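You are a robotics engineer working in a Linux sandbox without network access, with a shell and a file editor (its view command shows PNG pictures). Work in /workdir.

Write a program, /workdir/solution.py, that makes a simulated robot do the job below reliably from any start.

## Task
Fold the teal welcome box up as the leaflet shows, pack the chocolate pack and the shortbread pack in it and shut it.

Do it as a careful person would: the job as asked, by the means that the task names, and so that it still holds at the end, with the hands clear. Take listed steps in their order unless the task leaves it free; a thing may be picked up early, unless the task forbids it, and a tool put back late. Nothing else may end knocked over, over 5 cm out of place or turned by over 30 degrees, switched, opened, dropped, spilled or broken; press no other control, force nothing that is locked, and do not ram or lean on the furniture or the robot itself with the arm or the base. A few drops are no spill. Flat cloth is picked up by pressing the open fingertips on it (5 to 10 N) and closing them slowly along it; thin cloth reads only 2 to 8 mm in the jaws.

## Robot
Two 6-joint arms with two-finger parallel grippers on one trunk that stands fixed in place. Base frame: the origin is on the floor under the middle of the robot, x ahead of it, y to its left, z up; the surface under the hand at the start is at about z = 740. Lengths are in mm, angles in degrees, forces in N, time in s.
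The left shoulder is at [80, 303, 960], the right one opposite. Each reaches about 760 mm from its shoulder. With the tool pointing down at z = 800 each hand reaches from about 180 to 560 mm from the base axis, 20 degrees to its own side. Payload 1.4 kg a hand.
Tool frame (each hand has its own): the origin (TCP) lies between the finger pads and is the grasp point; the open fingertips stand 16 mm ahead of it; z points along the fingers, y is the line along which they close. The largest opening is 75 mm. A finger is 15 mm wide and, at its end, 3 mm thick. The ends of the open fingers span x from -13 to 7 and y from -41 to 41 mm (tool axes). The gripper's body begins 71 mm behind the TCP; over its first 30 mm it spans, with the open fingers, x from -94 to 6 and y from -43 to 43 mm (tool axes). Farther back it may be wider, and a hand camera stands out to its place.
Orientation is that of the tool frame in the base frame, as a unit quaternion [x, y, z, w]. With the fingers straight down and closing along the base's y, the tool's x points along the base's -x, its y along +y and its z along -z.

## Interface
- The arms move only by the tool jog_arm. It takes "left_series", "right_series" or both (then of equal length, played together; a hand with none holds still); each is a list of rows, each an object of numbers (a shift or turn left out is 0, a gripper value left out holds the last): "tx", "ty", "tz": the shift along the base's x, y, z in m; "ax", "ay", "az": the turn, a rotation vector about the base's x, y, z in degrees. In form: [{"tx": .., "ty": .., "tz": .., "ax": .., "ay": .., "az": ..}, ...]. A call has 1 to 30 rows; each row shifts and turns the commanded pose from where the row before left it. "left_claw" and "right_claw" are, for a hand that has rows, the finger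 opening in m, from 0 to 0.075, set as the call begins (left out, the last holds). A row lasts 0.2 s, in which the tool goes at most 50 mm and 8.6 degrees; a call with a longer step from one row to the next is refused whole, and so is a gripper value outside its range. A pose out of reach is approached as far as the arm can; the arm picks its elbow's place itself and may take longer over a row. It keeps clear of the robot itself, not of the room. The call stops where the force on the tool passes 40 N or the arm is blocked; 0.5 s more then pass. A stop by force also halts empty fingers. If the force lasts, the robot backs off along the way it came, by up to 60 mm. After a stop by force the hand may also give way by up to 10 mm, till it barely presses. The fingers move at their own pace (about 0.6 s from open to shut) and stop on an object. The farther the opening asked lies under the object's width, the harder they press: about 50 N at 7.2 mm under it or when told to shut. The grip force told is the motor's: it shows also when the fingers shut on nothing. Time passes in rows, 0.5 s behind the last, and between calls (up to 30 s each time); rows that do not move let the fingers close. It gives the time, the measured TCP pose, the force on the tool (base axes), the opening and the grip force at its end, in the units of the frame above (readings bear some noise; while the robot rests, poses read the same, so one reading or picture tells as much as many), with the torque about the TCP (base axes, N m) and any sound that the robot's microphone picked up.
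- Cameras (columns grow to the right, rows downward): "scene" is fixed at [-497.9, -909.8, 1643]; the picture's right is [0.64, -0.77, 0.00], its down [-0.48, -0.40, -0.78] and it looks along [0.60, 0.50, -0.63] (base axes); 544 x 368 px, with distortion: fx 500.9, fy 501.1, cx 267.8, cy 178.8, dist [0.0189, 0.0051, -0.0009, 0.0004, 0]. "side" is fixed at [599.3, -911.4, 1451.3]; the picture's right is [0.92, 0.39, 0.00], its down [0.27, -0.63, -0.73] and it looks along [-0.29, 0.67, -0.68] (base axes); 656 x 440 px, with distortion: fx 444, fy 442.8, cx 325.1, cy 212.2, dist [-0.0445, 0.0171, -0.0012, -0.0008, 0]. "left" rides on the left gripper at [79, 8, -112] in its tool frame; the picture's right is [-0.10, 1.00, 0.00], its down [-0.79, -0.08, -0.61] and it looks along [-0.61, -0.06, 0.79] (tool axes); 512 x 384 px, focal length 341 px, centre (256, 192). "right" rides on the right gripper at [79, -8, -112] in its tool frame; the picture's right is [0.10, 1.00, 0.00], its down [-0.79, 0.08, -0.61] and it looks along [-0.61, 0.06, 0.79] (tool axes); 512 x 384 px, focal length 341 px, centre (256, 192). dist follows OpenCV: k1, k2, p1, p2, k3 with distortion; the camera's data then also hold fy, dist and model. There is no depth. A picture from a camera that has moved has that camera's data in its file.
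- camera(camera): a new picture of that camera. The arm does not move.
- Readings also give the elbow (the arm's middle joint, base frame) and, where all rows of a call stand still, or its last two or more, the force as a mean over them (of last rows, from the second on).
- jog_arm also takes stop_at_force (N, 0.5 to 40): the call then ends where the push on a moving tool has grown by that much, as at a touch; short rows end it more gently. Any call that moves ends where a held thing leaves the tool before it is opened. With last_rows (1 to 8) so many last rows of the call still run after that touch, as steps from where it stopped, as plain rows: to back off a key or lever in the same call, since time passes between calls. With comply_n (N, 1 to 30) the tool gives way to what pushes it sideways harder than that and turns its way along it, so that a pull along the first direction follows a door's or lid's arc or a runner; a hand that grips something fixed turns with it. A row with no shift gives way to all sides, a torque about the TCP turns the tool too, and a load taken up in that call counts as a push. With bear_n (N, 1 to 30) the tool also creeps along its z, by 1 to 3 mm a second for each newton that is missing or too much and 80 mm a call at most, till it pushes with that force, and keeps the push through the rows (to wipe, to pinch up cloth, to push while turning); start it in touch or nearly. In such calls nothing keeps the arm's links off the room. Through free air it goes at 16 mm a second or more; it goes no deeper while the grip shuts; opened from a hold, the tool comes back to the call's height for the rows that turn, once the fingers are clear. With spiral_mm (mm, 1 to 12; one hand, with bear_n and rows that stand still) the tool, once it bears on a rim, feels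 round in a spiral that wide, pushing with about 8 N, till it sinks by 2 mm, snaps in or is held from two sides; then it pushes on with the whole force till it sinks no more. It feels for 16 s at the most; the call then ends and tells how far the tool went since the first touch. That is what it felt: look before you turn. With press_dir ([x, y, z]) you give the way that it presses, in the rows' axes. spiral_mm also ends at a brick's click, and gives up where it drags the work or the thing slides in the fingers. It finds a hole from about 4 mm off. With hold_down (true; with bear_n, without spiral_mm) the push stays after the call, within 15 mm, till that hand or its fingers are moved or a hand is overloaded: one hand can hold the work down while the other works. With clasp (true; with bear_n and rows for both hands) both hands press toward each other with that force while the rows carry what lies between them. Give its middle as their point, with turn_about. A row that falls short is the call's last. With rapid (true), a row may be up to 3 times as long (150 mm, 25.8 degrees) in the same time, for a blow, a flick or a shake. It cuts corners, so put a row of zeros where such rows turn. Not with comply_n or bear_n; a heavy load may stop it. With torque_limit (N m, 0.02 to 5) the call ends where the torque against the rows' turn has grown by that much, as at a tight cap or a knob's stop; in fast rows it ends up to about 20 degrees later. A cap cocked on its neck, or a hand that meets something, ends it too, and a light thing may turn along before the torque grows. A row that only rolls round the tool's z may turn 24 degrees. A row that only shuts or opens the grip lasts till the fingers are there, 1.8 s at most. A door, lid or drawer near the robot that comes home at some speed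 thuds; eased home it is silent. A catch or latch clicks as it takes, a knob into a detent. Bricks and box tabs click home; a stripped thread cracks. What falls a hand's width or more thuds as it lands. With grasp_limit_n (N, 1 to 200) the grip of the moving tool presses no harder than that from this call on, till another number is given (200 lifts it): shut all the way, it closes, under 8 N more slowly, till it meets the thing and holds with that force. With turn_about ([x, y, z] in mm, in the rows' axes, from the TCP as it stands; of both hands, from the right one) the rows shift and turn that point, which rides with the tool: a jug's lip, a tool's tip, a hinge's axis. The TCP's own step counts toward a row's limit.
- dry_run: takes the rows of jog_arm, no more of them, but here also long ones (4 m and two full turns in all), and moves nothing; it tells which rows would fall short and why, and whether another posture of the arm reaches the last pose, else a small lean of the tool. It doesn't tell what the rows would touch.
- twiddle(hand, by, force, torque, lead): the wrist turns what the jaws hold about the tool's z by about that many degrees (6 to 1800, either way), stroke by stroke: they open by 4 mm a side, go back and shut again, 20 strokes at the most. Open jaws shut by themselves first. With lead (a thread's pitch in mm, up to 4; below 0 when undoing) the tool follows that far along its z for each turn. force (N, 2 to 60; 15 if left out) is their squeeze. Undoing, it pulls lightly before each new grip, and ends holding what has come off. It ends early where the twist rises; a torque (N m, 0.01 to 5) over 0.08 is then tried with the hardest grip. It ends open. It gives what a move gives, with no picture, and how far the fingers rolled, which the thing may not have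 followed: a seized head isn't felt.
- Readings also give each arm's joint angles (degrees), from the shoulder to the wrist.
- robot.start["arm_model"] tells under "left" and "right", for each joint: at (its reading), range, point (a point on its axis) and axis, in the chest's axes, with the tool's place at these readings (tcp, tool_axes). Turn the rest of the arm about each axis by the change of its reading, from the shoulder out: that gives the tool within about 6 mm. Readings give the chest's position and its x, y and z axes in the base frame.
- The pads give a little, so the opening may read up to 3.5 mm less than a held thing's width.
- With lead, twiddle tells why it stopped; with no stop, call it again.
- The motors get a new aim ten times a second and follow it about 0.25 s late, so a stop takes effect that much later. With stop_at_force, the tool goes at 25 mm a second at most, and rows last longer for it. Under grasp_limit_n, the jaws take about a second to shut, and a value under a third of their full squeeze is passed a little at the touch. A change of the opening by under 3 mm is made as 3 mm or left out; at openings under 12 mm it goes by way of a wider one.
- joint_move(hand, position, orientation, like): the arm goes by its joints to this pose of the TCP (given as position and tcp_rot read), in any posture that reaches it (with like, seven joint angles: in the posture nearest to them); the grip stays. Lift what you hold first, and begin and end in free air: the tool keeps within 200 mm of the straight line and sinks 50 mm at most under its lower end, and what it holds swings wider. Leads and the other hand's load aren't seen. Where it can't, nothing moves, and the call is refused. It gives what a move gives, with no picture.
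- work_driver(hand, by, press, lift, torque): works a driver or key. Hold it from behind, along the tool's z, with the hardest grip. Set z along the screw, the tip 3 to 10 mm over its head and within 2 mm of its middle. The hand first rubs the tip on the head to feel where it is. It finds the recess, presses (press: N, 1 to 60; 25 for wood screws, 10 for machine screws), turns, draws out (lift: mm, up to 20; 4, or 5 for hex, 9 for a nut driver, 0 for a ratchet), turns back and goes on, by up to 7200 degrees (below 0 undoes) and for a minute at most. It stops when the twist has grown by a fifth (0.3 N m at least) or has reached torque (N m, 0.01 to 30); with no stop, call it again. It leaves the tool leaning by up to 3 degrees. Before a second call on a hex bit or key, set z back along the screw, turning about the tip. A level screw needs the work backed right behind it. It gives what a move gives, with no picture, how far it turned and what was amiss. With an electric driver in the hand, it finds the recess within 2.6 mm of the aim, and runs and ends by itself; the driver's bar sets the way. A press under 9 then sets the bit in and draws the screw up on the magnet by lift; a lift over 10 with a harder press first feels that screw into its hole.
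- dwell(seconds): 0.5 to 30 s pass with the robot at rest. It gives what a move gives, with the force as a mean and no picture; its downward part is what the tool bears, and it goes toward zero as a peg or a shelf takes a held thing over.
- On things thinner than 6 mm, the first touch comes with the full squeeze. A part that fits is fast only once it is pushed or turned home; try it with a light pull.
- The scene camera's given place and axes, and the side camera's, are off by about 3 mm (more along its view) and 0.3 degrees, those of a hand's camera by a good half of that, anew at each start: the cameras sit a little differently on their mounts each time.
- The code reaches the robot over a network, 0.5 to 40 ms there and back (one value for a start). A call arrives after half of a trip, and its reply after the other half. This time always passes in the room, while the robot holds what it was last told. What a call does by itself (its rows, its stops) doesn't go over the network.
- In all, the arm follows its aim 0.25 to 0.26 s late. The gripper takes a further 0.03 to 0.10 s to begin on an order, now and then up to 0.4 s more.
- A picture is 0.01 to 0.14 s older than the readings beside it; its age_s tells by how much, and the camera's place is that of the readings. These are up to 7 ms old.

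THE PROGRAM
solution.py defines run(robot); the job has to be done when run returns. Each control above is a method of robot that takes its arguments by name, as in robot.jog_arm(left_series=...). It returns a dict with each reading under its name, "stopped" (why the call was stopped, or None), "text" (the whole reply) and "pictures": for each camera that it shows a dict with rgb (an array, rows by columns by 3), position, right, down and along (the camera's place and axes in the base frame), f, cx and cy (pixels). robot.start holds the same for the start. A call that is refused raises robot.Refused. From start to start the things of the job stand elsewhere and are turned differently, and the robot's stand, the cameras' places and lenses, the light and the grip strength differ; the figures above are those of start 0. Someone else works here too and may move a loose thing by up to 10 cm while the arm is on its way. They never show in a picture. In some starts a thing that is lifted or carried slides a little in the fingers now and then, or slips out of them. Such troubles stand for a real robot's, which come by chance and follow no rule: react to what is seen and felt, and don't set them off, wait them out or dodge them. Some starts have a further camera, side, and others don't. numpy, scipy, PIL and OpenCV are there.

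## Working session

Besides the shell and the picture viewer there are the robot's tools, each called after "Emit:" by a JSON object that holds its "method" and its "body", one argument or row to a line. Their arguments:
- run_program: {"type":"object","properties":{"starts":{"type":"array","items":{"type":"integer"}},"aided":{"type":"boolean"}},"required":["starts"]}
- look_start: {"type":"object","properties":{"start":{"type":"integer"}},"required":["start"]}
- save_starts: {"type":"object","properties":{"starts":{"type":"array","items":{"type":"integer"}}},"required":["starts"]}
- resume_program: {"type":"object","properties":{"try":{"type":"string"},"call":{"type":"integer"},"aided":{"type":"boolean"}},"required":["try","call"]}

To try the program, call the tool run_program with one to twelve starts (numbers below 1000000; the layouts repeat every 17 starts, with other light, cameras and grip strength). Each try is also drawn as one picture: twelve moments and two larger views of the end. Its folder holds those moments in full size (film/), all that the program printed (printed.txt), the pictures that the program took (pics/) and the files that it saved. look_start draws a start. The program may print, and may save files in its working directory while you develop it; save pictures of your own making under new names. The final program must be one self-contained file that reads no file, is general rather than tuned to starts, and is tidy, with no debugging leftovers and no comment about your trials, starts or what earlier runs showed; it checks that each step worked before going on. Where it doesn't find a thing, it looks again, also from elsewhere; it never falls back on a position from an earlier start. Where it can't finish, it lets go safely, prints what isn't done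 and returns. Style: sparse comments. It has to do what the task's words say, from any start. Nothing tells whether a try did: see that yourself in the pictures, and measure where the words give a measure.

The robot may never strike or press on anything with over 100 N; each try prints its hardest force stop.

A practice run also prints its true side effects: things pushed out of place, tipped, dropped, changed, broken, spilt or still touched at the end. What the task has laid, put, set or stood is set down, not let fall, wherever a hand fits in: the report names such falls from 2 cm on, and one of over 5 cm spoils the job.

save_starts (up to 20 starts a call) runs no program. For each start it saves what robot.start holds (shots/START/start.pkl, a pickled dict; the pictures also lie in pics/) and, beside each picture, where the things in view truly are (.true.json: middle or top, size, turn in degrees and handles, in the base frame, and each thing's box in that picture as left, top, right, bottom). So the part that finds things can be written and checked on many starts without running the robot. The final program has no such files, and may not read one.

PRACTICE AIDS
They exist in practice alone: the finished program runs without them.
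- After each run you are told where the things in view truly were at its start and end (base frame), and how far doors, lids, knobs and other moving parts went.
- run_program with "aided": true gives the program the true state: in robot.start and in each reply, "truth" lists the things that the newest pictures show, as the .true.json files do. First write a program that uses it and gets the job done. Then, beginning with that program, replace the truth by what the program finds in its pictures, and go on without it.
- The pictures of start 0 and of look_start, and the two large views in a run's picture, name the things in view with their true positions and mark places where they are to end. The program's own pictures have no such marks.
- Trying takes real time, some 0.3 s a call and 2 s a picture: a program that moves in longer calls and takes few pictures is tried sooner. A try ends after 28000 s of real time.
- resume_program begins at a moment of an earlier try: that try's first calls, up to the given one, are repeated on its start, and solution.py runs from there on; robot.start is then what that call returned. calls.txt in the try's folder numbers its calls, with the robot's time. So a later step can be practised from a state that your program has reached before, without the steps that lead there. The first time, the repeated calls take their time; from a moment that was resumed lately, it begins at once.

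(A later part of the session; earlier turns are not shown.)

```bash
cd /workdir/dev && cat job.py plan.py
```

```text
from plan import *


class Trouble(Exception):
    pass


class Pack:
    def __init__(self, size, centre, yaw):
        self.size, self.centre, self.yaw = np.array(size, float), np.array(centre, float), yaw

    def corners(self):
        return cuboid(-self.size / 2, self.size / 2) @ rz(self.yaw).T + self.centre

    def cloud(self):
        return surface(self.corners(), 6)


class Cell(Rig):
    """The robot with what it knows of the table."""

    def __init__(self, robot):
        super().__init__(robot)
        self.belief = Belief(self.arms)
        self.fixtures = NOTHING
        self.packs = {}
        self.random = np.random.default_rng(0)

    def spot(self, x, y, z=0.0):
        """A point of the box's frame (z over the table) in the room."""
        place = self.belief.place
        return rz(place[2]) @ [x, y, z] + [place[0], place[1], TABLE]

    def way(self, x, y, z=0.0):
        return rz(self.belief.place[2]) @ [x, y, z]

    def in_box(self, p):
        return (p - self.spot(0, 0)) @ rz(self.belief.place[2])

    def space(self, hand, skip=None, postures=None):
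        """The room for a hand. Work on the panels in skip leaves these out, and lets the fingertips brush what they hang on."""
        frames = [panel_frame(self.belief.state, name) for name in NAMES]
        clouds = {name: cloud @ R.T + t for name, cloud, (R, t) in zip(NAMES, PANEL_CLOUDS, frames)}
        brushed = clouds.pop(PANELS[skip[0]][0], NOTHING) if skip else NOTHING
        things = np.vstack([cloud for name, cloud in clouds.items() if name not in (skip or ())] +
                           [pack.cloud() for pack in self.packs.values()] + [NOTHING])
        other = self.arms[OTHER[hand]]
        return Space(self.arms[hand], other, postures or [(other.q, other.width)],
                     things if skip is None else things[things[:, 2] > TABLE + 8], brushed, self.fixtures)

    def beside(self, move):
        """The room for the other hand during a move."""
        arm = self.arms[move.hand]
        return self.space(OTHER[move.hand], (), [(arm.solve(*pose[:2])[0], pose[2]) for pose in move.outline(True)])

    def choose(self, moves, skip):
        """The moves that fit while the other hand is parked, best first. A move has a hand, an outline of poses and a cost."""
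        spaces = {hand: self.space(hand, skip, [(ik(OTHER[hand], *HOME[OTHER[hand]])[0], 75)]) for hand in SIGN}
        for move in moves:
            move.fit = spaces[move.hand].rate(move.outline())
        return sorted((move for move in moves if move.fit > 0), key=lambda move: move.cost - move.fit)

    def route(self, hand, goal, width, space=None, room=25.0):
        """Joint rows from here to the goal angles that keep clear of everything, or None."""
        arm, space = self.arms[hand], space or self.space(hand)
        start = arm.aim if arm.synced else arm.q
        width = max(width, arm.width)
        ends = [np.array(space.gaps(q, width)) for q in (start, goal)]

        def raised(q, by):
            p, R = fk(hand, q)
            inward = unit([60 - p[0], 300 * SIGN[hand] - p[1], 0])
            for lean, back in ((0, 0), (10, 0), (20, 0), (20, 40), (30, 80)):
                up, margin = ik(hand, p + by * UP + back * inward, rot(np.cross(UP, inward) * lean * RAD) @ R)
                if margin > 0.05:
                    return up
            return q

        def clear(rows):
            tips = np.array([fk(hand, q)[0] for q in [start] + rows])
            gone = np.r_[0, np.cumsum(np.linalg.norm(np.diff(tips, axis=0), axis=1))][1:]
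            for q, s in zip(rows, gone):
                need = np.minimum(room, np.minimum(ends[0] + 0.25 * s, ends[1] + 0.25 * (gone[-1] - s)) - 3)
                if (np.array(space.gaps(q, width)) < need).any():
                    return False
            return True
        home = ik(hand, *HOME[hand])[0]
        for first, last, via in ((0, 0, []), (0, 60, []), (60, 0, []), (60, 60, []), (120, 120, []), (200, 200, []),
                                 (60, 60, [home]), (140, 140, [home]), (220, 220, [home])):
            stops = [start] + ([raised(start, first)] if first else []) + via + ([raised(goal, last)] if last else []) + [goal]
            if clear([q for a, b in zip(stops, stops[1:]) for q in joint_line(hand, a, b, 20, 5)]):
                return [q for a, b in zip(stops, stops[1:]) for q in joint_line(hand, a, b)]
        return None

    def travel(self, hand, p, R, width=None, room=25.0):
        arm = self.arms[hand]
        if not arm.synced:
            self.sync(arm)
        goal, margin = arm.solve(p, R)
        rows = self.route(hand, goal, arm.width if width is None else width, room=room) if margin > 0.02 else None
        if rows is None:
            raise Trouble(f'the {hand} hand has no free way to {np.round(p)}')
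        self.run_rows(hand, rows, width)

    def run_rows(self, hand, rows, width=None):
        arm = self.arms[hand]
        rows = rows[:-1] + [rows[-1] + 0.3 * (([arm.aim] + rows)[-2] - rows[-1]), rows[-1]]
        moved = rows[-1] - ([arm.aim] * 3 + rows)[-4]
        if self.play({hand: [arm.command(q) for q in rows]}, None if width is None else {hand: width}):
            arm.learn(moved * (moved * arm.push > 0) * (np.abs(arm.push) == 1))

    def picture(self, name):
        return self.robot.camera(camera=name)['pictures'][name]

    def look(self, name, *sweep):
        return self.belief.update(name, self.picture(name), *sweep)[1] > SURE

    def worth(self, hand, q, blank):
        """How much a picture from these joint angles would tell."""
        belief, arm = self.belief, self.arms[hand]
        kept, arm.q = arm.q, q
        view = belief.view(hand, blank)
        A = belief.sensitivity(hand, blank)
        arm.q = kept
        uv, _, J, _ = visible_edges(view, belief.place, belief.angles)
        J = J[view.inside(uv, 100, 15)]
        H = J.T @ J
        noise = np.diag(np.r_[np.full(3, 0.6), np.full(3, 0.12 * RAD), np.zeros(len(H) - 6)] ** 2)
        H = H @ np.linalg.inv(np.eye(len(H)) + noise @ H)
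        return np.linalg.slogdet(np.eye(len(H)) + A @ belief.P @ A.T @ H)[1] * min(1, len(J) / 60)

    def survey(self, hand, at=None, spread=110.0, sweep=(), tries=24):
        """Take the hand's camera where it learns most about the box, and look."""
        arm, space = self.arms[hand], self.space(hand)
        if not arm.synced:
            self.sync(arm)
        blank = dict(rgb=np.zeros((384, 512, 3), np.uint8), f=340.6, cx=256, cy=192)
        unsure = np.sqrt(np.trace(self.belief.P[self.belief.SLOT[hand], self.belief.SLOT[hand]][3:6, 3:6])) > 4 * RAD
        centre = self.spot(0, 30) if at is None else at
        options = []
        for _ in range(600):
            aim = centre + np.r_[self.random.uniform(-spread, spread, 2), 0]
            ahead = np.degrees(np.arctan2(aim[1] - 300 * SIGN[hand], aim[0] - 60))
            R = leaning(ahead + self.random.uniform(-90, 90), self.random.uniform(-10, 40), ahead + 180 + self.random.uniform(-95, 95))
            sight = R @ unit([-0.42, 0, 0.9])
            p = aim - sight * self.random.uniform(210, 360) - R @ arm.mount[0]
            q, margin = ik(hand, p, R)
            if margin > 0.15 and sight[2] < -0.5 and min(space.gaps(q, 75)) > (60 if unsure else 35):
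                options.append((self.worth(hand, q, blank) - 0.7 * np.abs(q - arm.q).max(), len(options), q))
                if len(options) == tries:
                    break
        for _, _, q in sorted(options, reverse=True)[:6]:
            rows = self.route(hand, q, 75, space, 45 if unsure else 25)
            if rows:
                self.run_rows(hand, rows, 75)
                return self.look(hand, *sweep)
        return False

    def locate(self, hand, at=None, spread=110.0):
        for _ in range(4):
            if self.survey(hand, at, spread):
                return
            self.belief.loosen(5, 2)
            at, spread = None, 110.0
        raise Trouble('the box is not to be seen where it was')

    def check(self, hand, name, spread=10.0):
        """See where a crease has come to rest."""
        self.belief.expect(name, self.belief.angle(name), spread)
        self.belief.loosen(6, 2)
        k, scores = NAMES.index(name), np.zeros(len(SWEEP))
        for tries in range(5):
            R, t = (part[k] for part in panel_frames(self.belief.place, self.belief.angles))
            seen = self.survey(hand, (R @ OUTLINES[k].mean(0) + t) * [1, 1, 0] + TABLE * UP, 45 + 15 * tries, (name, scores))
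            lead = scores.max() - scores[np.abs(SWEEP - SWEEP[scores.argmax()]) > 12].max()
            if seen and lead > 16 - 4 * tries and self.belief.doubt(name) < 2 + tries:
                return self.belief.angle(name)
            self.belief.expect(name, self.belief.angle(name), spread)
            if not seen:
                self.belief.loosen(creases=6)
        raise Trouble(f'the {name} is not to be seen')

    def park(self, hand):
        if np.linalg.norm(self.arms[hand].pose()[0] - HOME[hand][0]) > 40:
            self.travel(hand, *HOME[hand])


OTHER = {'left': 'right', 'right': 'left'}
HOME = {h: (np.array([290, 400 * s, 990.0]), leaning(20 * s, 15, 180 + 20 * s)) for h, s in SIGN.items()}
from see import *
from functools import lru_cache
from scipy.spatial import ConvexHull, cKDTree

# ---------------------------------------------------------------- room to move


def surface(corners, step):
    points = [corners]
    for a, b, c in corners[ConvexHull(corners).simplices]:
        n = int(max(np.linalg.norm(b - a), np.linalg.norm(c - a), np.linalg.norm(c - b)) / step) + 1
        i, j = np.indices((n + 1, n + 1)).reshape(2, -1)
        points.append(a + (np.outer(i, b - a) + np.outer(j, c - a))[i + j <= n] / n)
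    points = np.vstack(points)
    return points[np.unique(np.round(points / step), axis=0, return_index=True)[1]]


@lru_cache(None)
def hand_cloud(width):
    return np.vstack([surface(piece, 6 if k in (0, 4) else 14) for k, piece in enumerate(hand_pieces(width))])


PANEL_CLOUDS = []
for _k in range(len(NAMES)):
    _cells = np.argwhere(BLANK[::5 * FINE, ::5 * FINE] == _k)[:, ::-1] * 5.0 - [160, 210]
    PANEL_CLOUDS.append(np.vstack([np.c_[_cells, np.zeros(len(_cells))], EDGE_POINT[EDGE_PANEL == _k]]))


def box_cloud(place, angles):
    return np.vstack([c @ R.T + t for c, R, t in zip(PANEL_CLOUDS, *panel_frames(place, angles))])


def box_distance(points, corners):
    return np.linalg.norm(np.maximum(np.maximum(corners.min(0) - points, points - corners.max(0)), 0), axis=1).min()


MAST = cuboid((-60, -50, 0), (45, 50, 1500))
NOTHING = np.array([[3000, 0, 1000.0]])


class Space:
    """What one hand has to keep clear of."""

    def __init__(self, arm, other, postures, things, brushed, fixtures):
        """postures: the joint angles and openings that the other arm has or will have."""
        self.arm = arm
        poses = [(*real_fk(other.hand, q, other.cal), width) for q, width in postures]
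        self.other_hand = cKDTree(np.vstack([hand_cloud(round(width)) @ R.T + p for p, R, width in poses]))
        self.other_arm = cKDTree(np.vstack([arm_spine(other.hand, q) for q, _ in postures]))
        self.things, self.brushed, self.fixtures = cKDTree(things), cKDTree(brushed), cKDTree(fixtures)

    def guarded(self, q, width):
        """Distance of a commanded pose from where the robot's own guard would hold it back."""
        p, R = fk(self.arm.hand, q)
        local = hand_cloud(round(width))
        return min(box_distance(local[local[:, 0] < 8] @ R.T + p, PLATFORM) - 43,
                   box_distance(local[local[:, 0] >= 8] @ R.T + p, PLATFORM) - 29)

    def rate(self, poses):
        """How well the hand fits into these poses (position, axes, opening, push): 1 is roomy, under 0 it does not."""
        solved = [self.arm.solve(*pose[:2]) for pose in poses]
        marks = [min(margin for _, margin in solved) / RAD - 6]
        if marks[0] < 0 or max(np.abs(a[0] - b[0]).max() for a in solved for b in solved) > 3.3:
            return -1.0
        work = rest = guard = np.inf
        for (p, R, width, push), (q, _) in zip(poses, solved):
            local = hand_cloud(round(width))
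            cloud = local @ R.T + p
            upper = cloud[local[:, 2] < -20]
            work = min(work, self.things.query(cloud, distance_upper_bound=20)[0].min(),
                       self.brushed.query(upper, distance_upper_bound=20)[0].min(), upper[:, 2].min() - TABLE)
            rest = min(rest, self.gaps(q, width)[1])
            lead = self.arm.strain(q, push)
            guard = min(guard, self.guarded(q, width), self.guarded(q + lead, width))
            marks.append(min((q + lead - Q_LO).min(), (Q_HI - q - lead).min()) / RAD - 3)
        self.marks = np.array([min(marks) / 16, (work - 4) / 14, (rest - 10) / 25, (guard - 8) / 20])
        return min(self.marks.min(), 1)

    def gaps(self, q, width):
        """Distances to the work and the table, and to the robot and the furniture."""
        p, R = real_fk(self.arm.hand, q, self.arm.cal)
        cloud, spine = hand_cloud(round(width)) @ R.T + p, arm_spine(self.arm.hand, q)

        def near(tree, points, bound=70):
            return min(tree.query(points, distance_upper_bound=bound)[0].min(), bound)
        work = min(near(self.things, cloud), cloud[:, 2].min() - TABLE)
        rest = min(near(self.other_hand, cloud), near(self.other_arm, cloud, 112) - 42, near(self.other_hand, spine, 112) - 42,
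                   near(self.other_arm, spine, 154) - 84, near(self.fixtures, cloud), near(self.fixtures, spine, 112) - 42,
                   box_distance(cloud, PLATFORM) - 12, self.guarded(q, width) + 15, box_distance(cloud, MAST), box_distance(spine, MAST) - 42)
        return work, rest


def joint_line(hand, a, b, step=40.0, turn=7.0):
    reach = np.linalg.norm(jacobian(hand, (a + b) / 2) @ (b - a) * [1, 1, 1, 0, 0, 0])
    n = int(np.ceil(max(reach / step, np.abs(b - a).max() / RAD / turn, 1)))
    return [a + (b - a) * (k + 1) / n for k in range(n)]


def frame(z, y):
    """Tool axes with the fingers along z and closing as nearly along y as can be."""
    z = unit(z)
    y = unit(y - z * (z @ y))
    return np.c_[np.cross(y, z), y, z]


def heading(degrees):
    return np.array([np.cos(degrees * RAD), np.sin(degrees * RAD), 0])


def leaning(toward, lean, spin):
    """Tool axes: fingers down with the camera on the side spin, then tipped by lean so that they point toward a heading."""
    return rot(np.cross(heading(toward), UP) * lean * RAD) @ rz((spin - 180) * RAD) @ DOWN
```

```bash
cd /workdir/dev && cat ears.py front.py lid.py xb.py harness.py x3.py build.sh
```

```text
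from folds import *


class Ears(Folder):
    def tow(self, place):
        """Slide the box to another place by a wall that stands."""
        now = self.belief.place
        place = np.r_[place[:2], now[2] + (place[2] - now[2] + np.pi) % (2 * np.pi) - np.pi]
        walls = ['front'] if self.belief.angle('inner') > 70 else [name for name in ('side+', 'side-') if self.belief.angle(name) > 60]
        self.locate(self.work([Grip(self, name, hand, flip, lean, shift, 25, [({}, 0, 0), ({'place': place}, 0, 0)], abs(lean) / 200 + abs(shift) / 300)
                               for name in walls for hand in SIGN for flip in (1, -1) for lean in (-30, -15, 0, 15, 30)
                               for shift in (-30, 0, 30)], NAMES, 'move the box'))

    def arranged(self, make, skip, places):
        """The moves that make gives once the box stands where one of them fits well: here, or at one of the places."""
        here, fits = self.belief.place.copy(), []
        places = [here] + [np.array([x, y, yaw * RAD]) for x, y, yaw in places]
        for place in places:
            self.belief.place[:] = place
            fits.append(max([0] + [min(move.fit, 0.6) for move in self.choose(make(), skip)]))
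            if fits[-1] == 0.6:
                break
        self.belief.place[:] = here
        self.note('arranged', None, np.round(fits, 2))
        if np.argmax(fits):
            self.tow(places[np.argmax(fits)])
        return make()

    def twists(self, name, hand, shift, radii, leans):
        """Grips from the upper end of a panel's crease, which turn it over by the wrist."""
        low, down = self.belief.angle(name), -np.sign(Crease(self.belief.state, name, 0).axis[2])
        return [Grip(self, name, hand, flip, down * (90 - lean), shift, radii[flip * down > 0],
                     [({}, 0, 0), ({name: high}, 0, 8), ({name: sets_to(high) + 3}, 0, 0)], abs(lean) / 200 + (142 - high) / 40)
                for flip in (1, -1) for high in (142, 132, 115, 95, 75, 60) for lean in leans if sets_to(high) > low + 4]

    def fold_ear(self, name):
        hand = 'left' if 'front' in name else 'right'
        grips = self.twists(name, hand, 117 if '+' in name else -117, {True: 37, False: 26}, range(-30, 46, 15))
        spots = [(x, y) for x in (-40, 40) for y in (-106, -50, 50, 106, 190)]
        return self.check(self.work(grips, carried_by('side' + name[-1]), f'turn the {name}', self.presses(OTHER[hand], spots, 10)), name)
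from ears import *


class Roll(Crease):
    """One fingertip pushes the inner wall over and down; then the other backs the front wall and the jaws close."""
    reach, wide = 36.0, 54.0

    def __init__(self, cell, hand, flip, lean, tilt):
        super().__init__(cell.belief.state, 'front', 0)
        self.hand, self.flip, self.tilt, self.options = hand, flip, tilt, (hand, flip, lean, tilt)
        self.R = frame(-UP + np.tan(lean * RAD) * self.axis, -flip * self.out)
        self.tip = np.array([lowest_corner(self.R, [0])[0], flip * self.wide / 2, 16])
        self.start = cell.belief.angle('front'), cell.belief.angle('top') + cell.belief.angle('inner')
        self.cost = abs(lean) / 200 + abs(tilt - 30) / 60

    def touch(self, front, bend, gap=0.0):
        reach = np.interp(front, (40, 90), (24, self.reach))
        return (self.origin + 49.2 * self.along(front) + 6.7 * self.along(front + np.clip(bend - 8, 0, 90)) +
                reach * self.along(front + bend) - (HALF + gap) * self.along(front + bend + 90))

    def pose(self, front, bend, gap=0.0):
        R = rot(-self.axis * self.tilt * np.clip((125 - bend) / 65, 0, 1) * RAD) @ self.R
        return self.touch(front, bend, gap) - R @ self.tip, R

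    def clamp(self, width, inside, height=18.0):
        """The inner fingertip so far inside the front wall's crease."""
        return self.origin - inside * self.out + height * UP - self.R @ [self.tip[0], self.flip * width / 2, 16], self.R

    def outline(self, shared=False):
        return [(*self.pose(*self.start, 30), self.wide, 0 * UP), (*self.clamp(12, 10), 12, -3 * UP)] + [
            (*self.pose(90, bend), self.wide, -12 * UP) for bend in (60, 95, 140)]


class Front(Ears):
    def raise_front(self):
        """Carry the front wall up by the inner wall's edge, and then bend it well over at its top."""
        rest = self.belief.angle('top') + self.belief.angle('inner')
        grips = [Scoop(self, 'top', rest, 'left', flip, lean, 0,
                       [({'top': low}, 0, 0), ({'top': 77}, 0, 0), ({'front': 90, 'top': 12}, 3, 7), ({'front': 50, 'top': 52}, 0, 0),
                        ({'front': 26, 'top': high}, -2, 8), ({'front': 40, 'top': 62, 'inner': 5}, 0, 0)],
                       abs(lean) / 200 + (low - high) / 60, 4)
                 for flip in (1, -1) for low in (65, 72) for high in (109, 116, 122) for lean in range(-45, 46, 15)]
        return self.check(self.work(grips, FRONT, 'raise the front', self.presses('right', [(x, y) for x in (-30, 0, 30) for y in (-25, 0, 20)], 16)), 'front')

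    def roll_front(self):
        moves = [Roll(self, 'left', flip, lean, tilt) for flip in (1, -1) for lean in range(-30, 31, 15) for tilt in (28, 35)]
        roll, hold = self.pair(moves, NAMES, self.presses('right', [(x, y) for x in (-40, 0, 40) for y in (50, 106, 160)], 14))
        hand, (front, bend), arm = roll.hand, roll.start, self.arms[roll.hand]
        self.park(hand)
        self.hold(hold)
        self.travel(hand, *roll.pose(front, bend, 30), roll.wide)
        self.go(hand, *roll.pose(front, bend, 4), 10)
        for a in (0, 0.25, 0.5, 0.75):
            self.follow({hand: [roll.pose(front + (90 - front) * t, bend + (80 - bend) * t) for t in np.linspace(a, a + 0.25, 4)]})
            p, R = arm.pose()
            self.note('over', None, self.in_box(p + R @ roll.tip))
        force = 2.0
        for bend in (92, 104, 116, 128, 140):
            way = roll.along(bend + 180)
            for _ in range(7):
                self.follow({hand: [(*roll.pose(90, bend), force * way)]}, point=roll.tip)
                p, R = arm.pose()
                short = (roll.touch(90, bend) - p - R @ roll.tip) @ way
                self.note(f'roll {bend}', None, self.in_box(p + R @ roll.tip), f'f {force:.1f} short {short:.0f}', self.heard)
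                force = np.clip(force + np.clip(short / 5, -3, 2.5), 0, 18)
                if short < 5:
                    break
        inside = (roll.origin - p - R @ roll.tip) @ roll.out
        for width in (47, 40, 33, 27, 21, 15, 10):
            inside = min(inside - 0.5, width - HALF)
            self.follow({hand: [(*roll.clamp(width, inside), -3 * UP)]}, {hand: width})
            self.note(f'clamp {width}', hand, arm.grip, self.heard)
        self.grip(hand, 5)
        self.note('squeeze', hand, arm.grip, self.heard)
        self.wait(4)
        self.grip(hand, arm.width + 14)
        self.note('open', hand, arm.grip, self.heard)
        self.go(hand, *roll.clamp(10, 8.5, 125), 12)
        self.unhold(hold)
        self.note('off', hand)
        self.park(hand)
        for name in FRONT:
            self.belief.expect(name, 90, 4)
from front import *

LID = carried_by('back')


class Lid(Front):
    def seat_front(self):
        moves = [Press(self, hand, 0, -78.1, 52.2, 60, flip, lean) for hand in SIGN for flip in (1, -1) for lean in (-20, -10, 0, 10, 20)]
        press = self.best(moves, NAMES, 'press the front wall home')
        hand = press.hand
        self.travel(hand, press.p + 30 * UP, press.R, 60)
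        self.land(hand, press.p, press.R, press.tip)
        for force in (5, 10, 15, 20, 24):
            self.follow({hand: [(press.p, press.R, -force * UP)]}, point=press.tip)
            self.note(f'press {force}', hand, self.arms[hand].force, self.heard)
        self.wait(8)
        self.unhold(press)
        self.note('off', hand)

    def raise_back(self):
        """Roll the tray over its back edge, so that the table folds the back wall up against it."""
        grip = self.best([Grip(self, 'front', 'right', flip, lean, shift, 22,
                               [({}, 0, 0), ({'pitch': -high}, 0, 0), ({'pitch': 0, 'back': sets_to(high)}, 0, 0)],
                               abs(lean) / 200 + abs(shift) / 500 - high / 40)
                          for flip in (1, -1) for lean in range(-45, 46, 15) for shift in (0, -25, 25) for high in (60, 70, 80, 88)],
                         FRONT, 'roll the tray over')
        hand, (p, R) = grip.hand, grip.pose(grip.states[0])
        if self.seize(grip):
            edge = (self.spot(0, 81.5) - p) @ R
            for part in np.array_split(grip.steps(1, 1.5), 5):
                self.follow({hand: [(*grip.pose(state), -5 * UP) for state in part]}, point=edge)
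                at, axes = self.arms[hand].pose()
                self.note('roll', hand, self.in_box(at + axes @ edge), np.degrees(rotvec(axes @ R.T)))
            self.wait(9)
            self.follow({hand: [grip.pose(state) for state in grip.steps(2)]})
            self.belief.assume(grip.states[-1])
            self.belief.expect('lid', self.belief.angle('lid'), 3)
        self.release(grip, grip.states[0])
        return self.check(hand, 'back')

    def fold_wing(self, name):
        def grips():
            rest = self.belief.angle(name)
            return [Scoop(self, name, rest, 'right', flip, lean, 222, [({name: low}, 0, 0), ({name: high}, 0, 9), ({name: sets_to(high) + 4}, 0, 0)],
                          abs(lean) / 200 + (low - high) / 60)
                    for flip in (1, -1) for low in (50, 60) for high in (105, 120, 135) for lean in range(-60, 61, 15)]
        places = [(415, 20, 193), (400, 20, 197), (440, 20, 185)] if name == 'wing+' else [(400, 30, 158), (400, 30, 150)]
        hand = self.work(self.arranged(grips, [name], places), [name], f'turn the {name}', self.props('left', ['front'], 8))
        self.check(hand, 'back')
        return self.check(hand, name)

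    def fold_flap(self):
        def grips():
            rest = self.belief.angle('flap')
            return [Scoop(self, 'flap', rest, 'right', flip, lean, shift,
                          [({'flap': low}, 0, 0), ({'back': 50, 'flap': rest}, 0, 0), ({'back': 90}, 0, 8), ({'back': 50}, 0, 0),
                           ({'back': back, 'flap': high}, 0, 8), ({'back': 40, 'flap': sets_to(high) + 3}, 0, 0)],
                          abs(lean) / 200 + (low - high - back) / 60 + abs(shift) / 1000)
                    for flip in (1, -1) for lean in range(-45, 46, 15) for shift in (0, -25, 25) for low in (20, 40)
                    for back, high in ((35, 110), (25, 110), (25, 95))]
        hand = self.work(self.arranged(grips, ['flap'], [(400, 10, 180), (400, 40, 170)]), ['flap'], 'turn the flap', self.props('left', ['front'], 8))
        self.check(hand, 'back')
        return self.check(hand, 'flap')


class Press:
    """Both open fingertips pressing on a line along the box's x."""

    def __init__(self, cell, hand, x, y, z, width, flip, lean):
        self.hand, self.width, self.push, self.options = hand, width, -22 * UP, (hand, flip, lean)
        self.R = frame(-UP + np.tan(lean * RAD) * cell.way(0, 1), flip * cell.way(1, 0))
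        self.tip = lowest_corner(self.R, [0]) if abs(lean) > 5 else np.array([0, 0, 16.0])
        self.p = cell.spot(x, y, z) - self.R @ self.tip
        self.cost = give(cell, hand, (self.p, self.R), self.push) / 300

    def outline(self, shared=False):
        return [(self.p, self.R, self.width, self.push), (self.p + 60 * UP, self.R, self.width, 0 * UP)]
def _note(self, tag, P=None, *more):
    s = ''
    if hasattr(P, 'foot'):
        A = self.arms[P.hand]; t = P.tips(A) - P.origin
        s = f"in {t[0] @ P.out:.1f} {t[0][2]:.1f} out {t[1] @ P.out:.1f} {t[1][2]:.1f} w {A.width} g {A.grip} F {A.force[2]:.0f}"
    elif hasattr(P, 'polar'):
        A = self.arms[P.hand]; t = P.at(A); a, r = P.polar(t)
        s = f"a {a:.0f} r {r:.1f} z {t[2] - TABLE:.1f} s {(t - P.origin) @ P.axis:.0f}"
    elif isinstance(P, str):
        A = self.arms[P]; p, R = A.pose(); s = f'tip {self.in_box(p + 16 * R[:, 2])} w {A.width}'
    log(self.robot.n, tag, s, *more, self.robot.tell())
Cell.note = _note
def tell_belief(J, guess={}):
    if MOCK:
        for n, a in guess.items(): J.belief.expect(n, a, 1.5)
        return
    J.snap('scene')
    for n, a in J.robot.angles().items(): J.belief.expect(n, a, 1.5)
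    b = J.robot.truth['box']; d = np.array(b['centre'][:2]) - J.belief.place[:2]
    J.belief.place[:2] += d; J.belief.place[2] = b['yaw'] * RAD; J.belief.loosen(2, 1)
def tell_angles(J, guess={}):
    for n, a in (guess if MOCK else J.robot.angles()).items(): J.belief.expect(n, a, 1.5)
def tell_packs(J):
    for n, size in (('chocolate pack', (115, 50, 19)), ('shortbread pack', (110, 52, 21))):
        t = J.robot.truth[n]; J.packs[n] = Pack(size, t['centre'], t['yaw'] * RAD)
def move_to(J, x, y, yaw=180):
    place = np.array([x, y, yaw * RAD])
    for _ in range(3):
        d = place - J.belief.place; d[2] = (d[2] + np.pi) % (2 * np.pi) - np.pi
        if np.hypot(*d[:2]) < 12 and abs(d[2]) < 4 * RAD: break
        hand = J.drag(place); J.locate(hand)
_check = Cell.check
def _told_check(J, hand, name, spread=10.0):
    if MOCK: J.survey(hand); return J.belief.angle(name)
    n = J.robot.n; _check(J, hand, name, spread)
    log('   seen', name, round(J.belief.angle(name)), 'true', round(J.robot.angles().get(name, -99)), 'in', J.robot.n - n, 'ck', J.robot.n); save(J, J.robot.n, False)
    return J.belief.angle(name)
Cell.check = _told_check
def fresh(cls, robot, path, hand='left'):
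    J = load(cls, robot, '/workdir/runs/' + path)
    for a in J.arms.values():
        if not MOCK and a.hand + '_position' in robot.start: a.read(robot.start)
    J.belief.loosen(5, 2, 3); J.locate(hand)
    return J


import pickle as _pk, copy as _cp, os as _os
np.set_printoptions(precision=1, suppress=True, linewidth=200)
_LOG = open('log.txt', 'w'); MOCK = bool(_os.environ.get('MOCK'))
def log(*a):
    print(*a, file=_LOG, flush=True)
class Spy:
    def __init__(self, robot, n=0):
        self._r, self.n, self.start, self.Refused = robot, n, robot.start, robot.Refused
        self.truth, self.trace, self.job, self.t, self.loud, self.said = {}, [], None, 0, 0, {}
        self.note(robot.start)
    def note(self, r):
        for t in r.get('truth') or []:
            self.truth[t['name'].replace('teal welcome ', '')] = t
    def __getattr__(self, name):
        f = getattr(self._r, name)
        def call(**k):
            r = f(**k); self.n += 1; self.note(r); self.t = r.get('time', self.t)
            extra = [l for l in r['text'].split('\n') if l and not l.startswith(('stops so far', 'time', 'left_', 'right_', 'chest', 'right joints', 'left joints', 'taken', 'stops so far'))]
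            if extra:
                self.loud = getattr(self, 'loud', 0) + 1 if 'out of reach' in extra[0] else 0
                if self.loud < 4: log('   !', self.n, name, ' | '.join(extra).replace('out of reach, approached as far as the arm can', 'short')[:260])
            self.trace.append((self.n, name, k, {a: b for a, b in r.items() if a != 'pictures'}, {h: (a.cmd, a.push.copy(), a.synced) for h, a in self.job.arms.items()} if self.job else None))
            return r
        return call
    SHORT = {'right side': 'side+', 'left side': 'side-', 'right front ear': 'front ear+', 'left front ear': 'front ear-', 'right back ear': 'back ear+', 'left back ear': 'back ear-', 'front wall': 'front', 'wall top': 'top', 'inner wall': 'inner', 'back wall': 'back', 'lid': 'lid', 'lid flap': 'flap', 'right lid wing': 'wing+', 'left lid wing': 'wing-'}
    def angles(self):
        return {s: self.truth['box ' + n]['now'] for n, s in self.SHORT.items() if 'box ' + n in self.truth}
    def tell(self):
        b = self.truth.get('box')
        if not b: return ''
        return f"T {b['centre'][0]:.0f},{b['centre'][1]:.0f} y{b['yaw']:.0f} " + (f"z{b['centre'][2]:.0f} t{b['tilt']} " if b['tilt'] or b['centre'][2] > 743 else '') + self.news()
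    def news(self):
        out = {k: v for k, v in self.angles().items() if abs(v - self.said.get(k, 0)) > 1.6}; self.said.update(out)
        return ' '.join(f"{k.replace('ront ','').replace('ack ','')}={v:.0f}" for k, v in out.items())
def save(job, tag, say=True):
    d = {'arms': {h: dict(a.__dict__) for h, a in job.arms.items()}, 'x': job.belief.x, 'P': job.belief.P, 'n': job.robot.n, 'truth': job.robot.truth,
         'job': {k: v for k, v in job.__dict__.items() if k not in ('arms', 'belief', 'robot', 'packs')}, 'packs': {n: dict(p.__dict__) for n, p in job.packs.items()}}
    _pk.dump(d, open(f'ck_{tag}.pkl', 'wb'))
    if say: log('== checkpoint', tag, 'call', job.robot.n, 't', job.robot.t)
def load(cls, robot, path):
    d = _pk.load(open(path, 'rb')); job = cls.__new__(cls); job.__dict__.update(d['job'])
    job.robot = Spy(robot, d['n']); job.robot.truth = {**d['truth'], **job.robot.truth}; job.robot.job = job; job.arms = {}
    for h, a in d['arms'].items():
        job.arms[h] = Arm.__new__(Arm); job.arms[h].__dict__.update({k: v for k, v in a.items() if not hasattr(Arm, k)})
    job.packs = {}
    for n, p in d.get('packs', {}).items(): job.packs[n] = Pack.__new__(Pack); job.packs[n].__dict__.update(p)
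    job.belief = Belief(job.arms); job.belief.x, job.belief.P = d['x'], d['P']
    if MOCK: robot.adopt(job)
    return job
def finish(job):
    _pk.dump(job.robot.trace, open('trace.pkl', 'wb'))

_look = Cell.look
def _logged_look(self, name, *sweep):
    if MOCK: return True
    pic = self.picture(name)
    _pk.dump((name, pic, {h: dict(a.__dict__) for h, a in self.arms.items()}, self.belief.x.copy(), self.belief.P.copy(), dict(self.robot.truth)), open(f'v{self.robot.n:03d}.pkl', 'wb'))
    v, share = self.belief.update(name, pic, *sweep)
    log('look', self.robot.n, name, round(share, 2), self.belief.place[:2], round(self.belief.place[2] / RAD, 1), 'err', ' '.join(f"{k.replace('ront ','').replace('ack ','')}{self.belief.angle(k) - v:+.0f}" for k, v in self.robot.angles().items() if abs(self.belief.angle(k) - v) > 2.5), '|', self.robot.tell())
    return share > SURE
Cell.look = _logged_look
def snap(self, name):
    if MOCK: return
    pic = self.picture(name)
    _pk.dump((name, pic, {h: dict(a.__dict__) for h, a in self.arms.items()}, self.belief.x.copy(), self.belief.P.copy(), dict(self.robot.truth)), open(f'v{self.robot.n:03d}.pkl', 'wb'))
Cell.snap = snap
def tipoff(R, side, w):
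    ys = [side * w / 2] if side else [-3, 3]
    c = np.array([(x, y, 16) for x in (-5, 6) for y in ys])
    return c[(c @ R.T)[:, 2].argmin()]
def boot(robot):
    robot = Spy(robot); J = Cell(robot); robot.job = J; B = J.belief
    J.fixtures = np.array([(555 + .72 * z, y, 740 + z) for y in range(-400, 40, 15) for z in range(0, 270, 10)])
    pic = robot.start['pictures']['scene']
    B.place[:] = find_blank([B.view('scene', pic)])[0]; B.update('scene', pic)
    J.park('right')
    for h in ('left', 'right'):
        for k in range(6): J.survey(h)
        J.park(h)
        log(np.degrees(J.arms[h].trail).round(2).T.tolist())
    J.look('scene')
    save(J, 'cal')
    return J
def run(robot):
    J = boot(robot); robot = J.robot
    L, Rr = J.arms['left'], J.arms['right']
    def tip(A, o): p, R2 = A.pose(); return J.in_box(p + R2 @ o)
    R = leaning(-40, 30, 140); oh = tipoff(R, 0, 0); p = J.spot(55, 10, 2.7) - R @ oh
    J.travel('left', p + [0, 0, 30], R, 0)
    J.go('left', p + [0, 0, 6], R, 10); log(tip(L, oh), J.settle('left', p + [0, 0, 6], R, point=oh), tip(L, oh))
    for f in (3, 12):
        J.go('left', p, R, 10, force=-UP * f); log('hold', f, tip(L, oh), L.force)
    out = J.way(-1, 0); up = UP
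    R = frame(-UP - .1 * out + np.tan(30 * RAD) * np.array([0, 1, 0]), -out); o = tipoff(R, -1, 75)
    def pose(r, z): return J.spot(-91.5 - r, 25, z) - R @ o, R
    J.travel('right', *pose(53, 30), 75); J.go('right', *pose(53, 6), 10); log(tip(Rr, o)); log('settle', J.settle('right', *pose(53, 6), .7, point=o), tip(Rr, o))
    J.go('right', *pose(53, 0), 3, force=-2 * up); log('down', tip(Rr, o), Rr.force)
    save(J, 'down')
    for f in (2.5, 5):
        J.go('right', *pose(49, 0), 3, force=-1 * up - f * out); log('in', tip(Rr, o), Rr.force, np.degrees(Rr.behind), robot.tell())
    for a in (2, 4, 7, 10, 15, 20, 25, 35, 45, 55, 65):
        c, s = np.cos(a * RAD), np.sin(a * RAD)
        J.go('right', *pose(49 * c, 49 * s), 5, force=-5 * (c * out + s * up) * (1 if a < 30 else .3)); log(a, tip(Rr, o), Rr.force, np.degrees(Rr.behind), robot.tell())
    for r in (0, -10, -20, -30, -38):
        J.go('right', *pose(r, 30), 6); log('push', r, tip(Rr, o), Rr.force, np.degrees(Rr.behind), robot.tell())
        J.go('right', *pose(42, 30), 10); log('  back', tip(Rr, o), robot.tell())
    robot.dwell(seconds=20); log(robot.tell())
    J.go('right', *pose(42, 100), 20); J.snap('right'); J.snap('side'); J.snap('scene'); log(robot.tell())
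    save(J, 'end'); finish(J)
#!/bin/bash
# usage: build.sh files...
cd /workdir/dev
cat kin.py arm.py box.py see.py plan.py job.py folds.py "$@" | grep -vE '^from (kin|arm|box|see|job|plan|folds|ears|front|lid|packs|shut|table) import \*' > ../solution.py
python3 -m py_compile ../solution.py && rm -rf ../__pycache__
```

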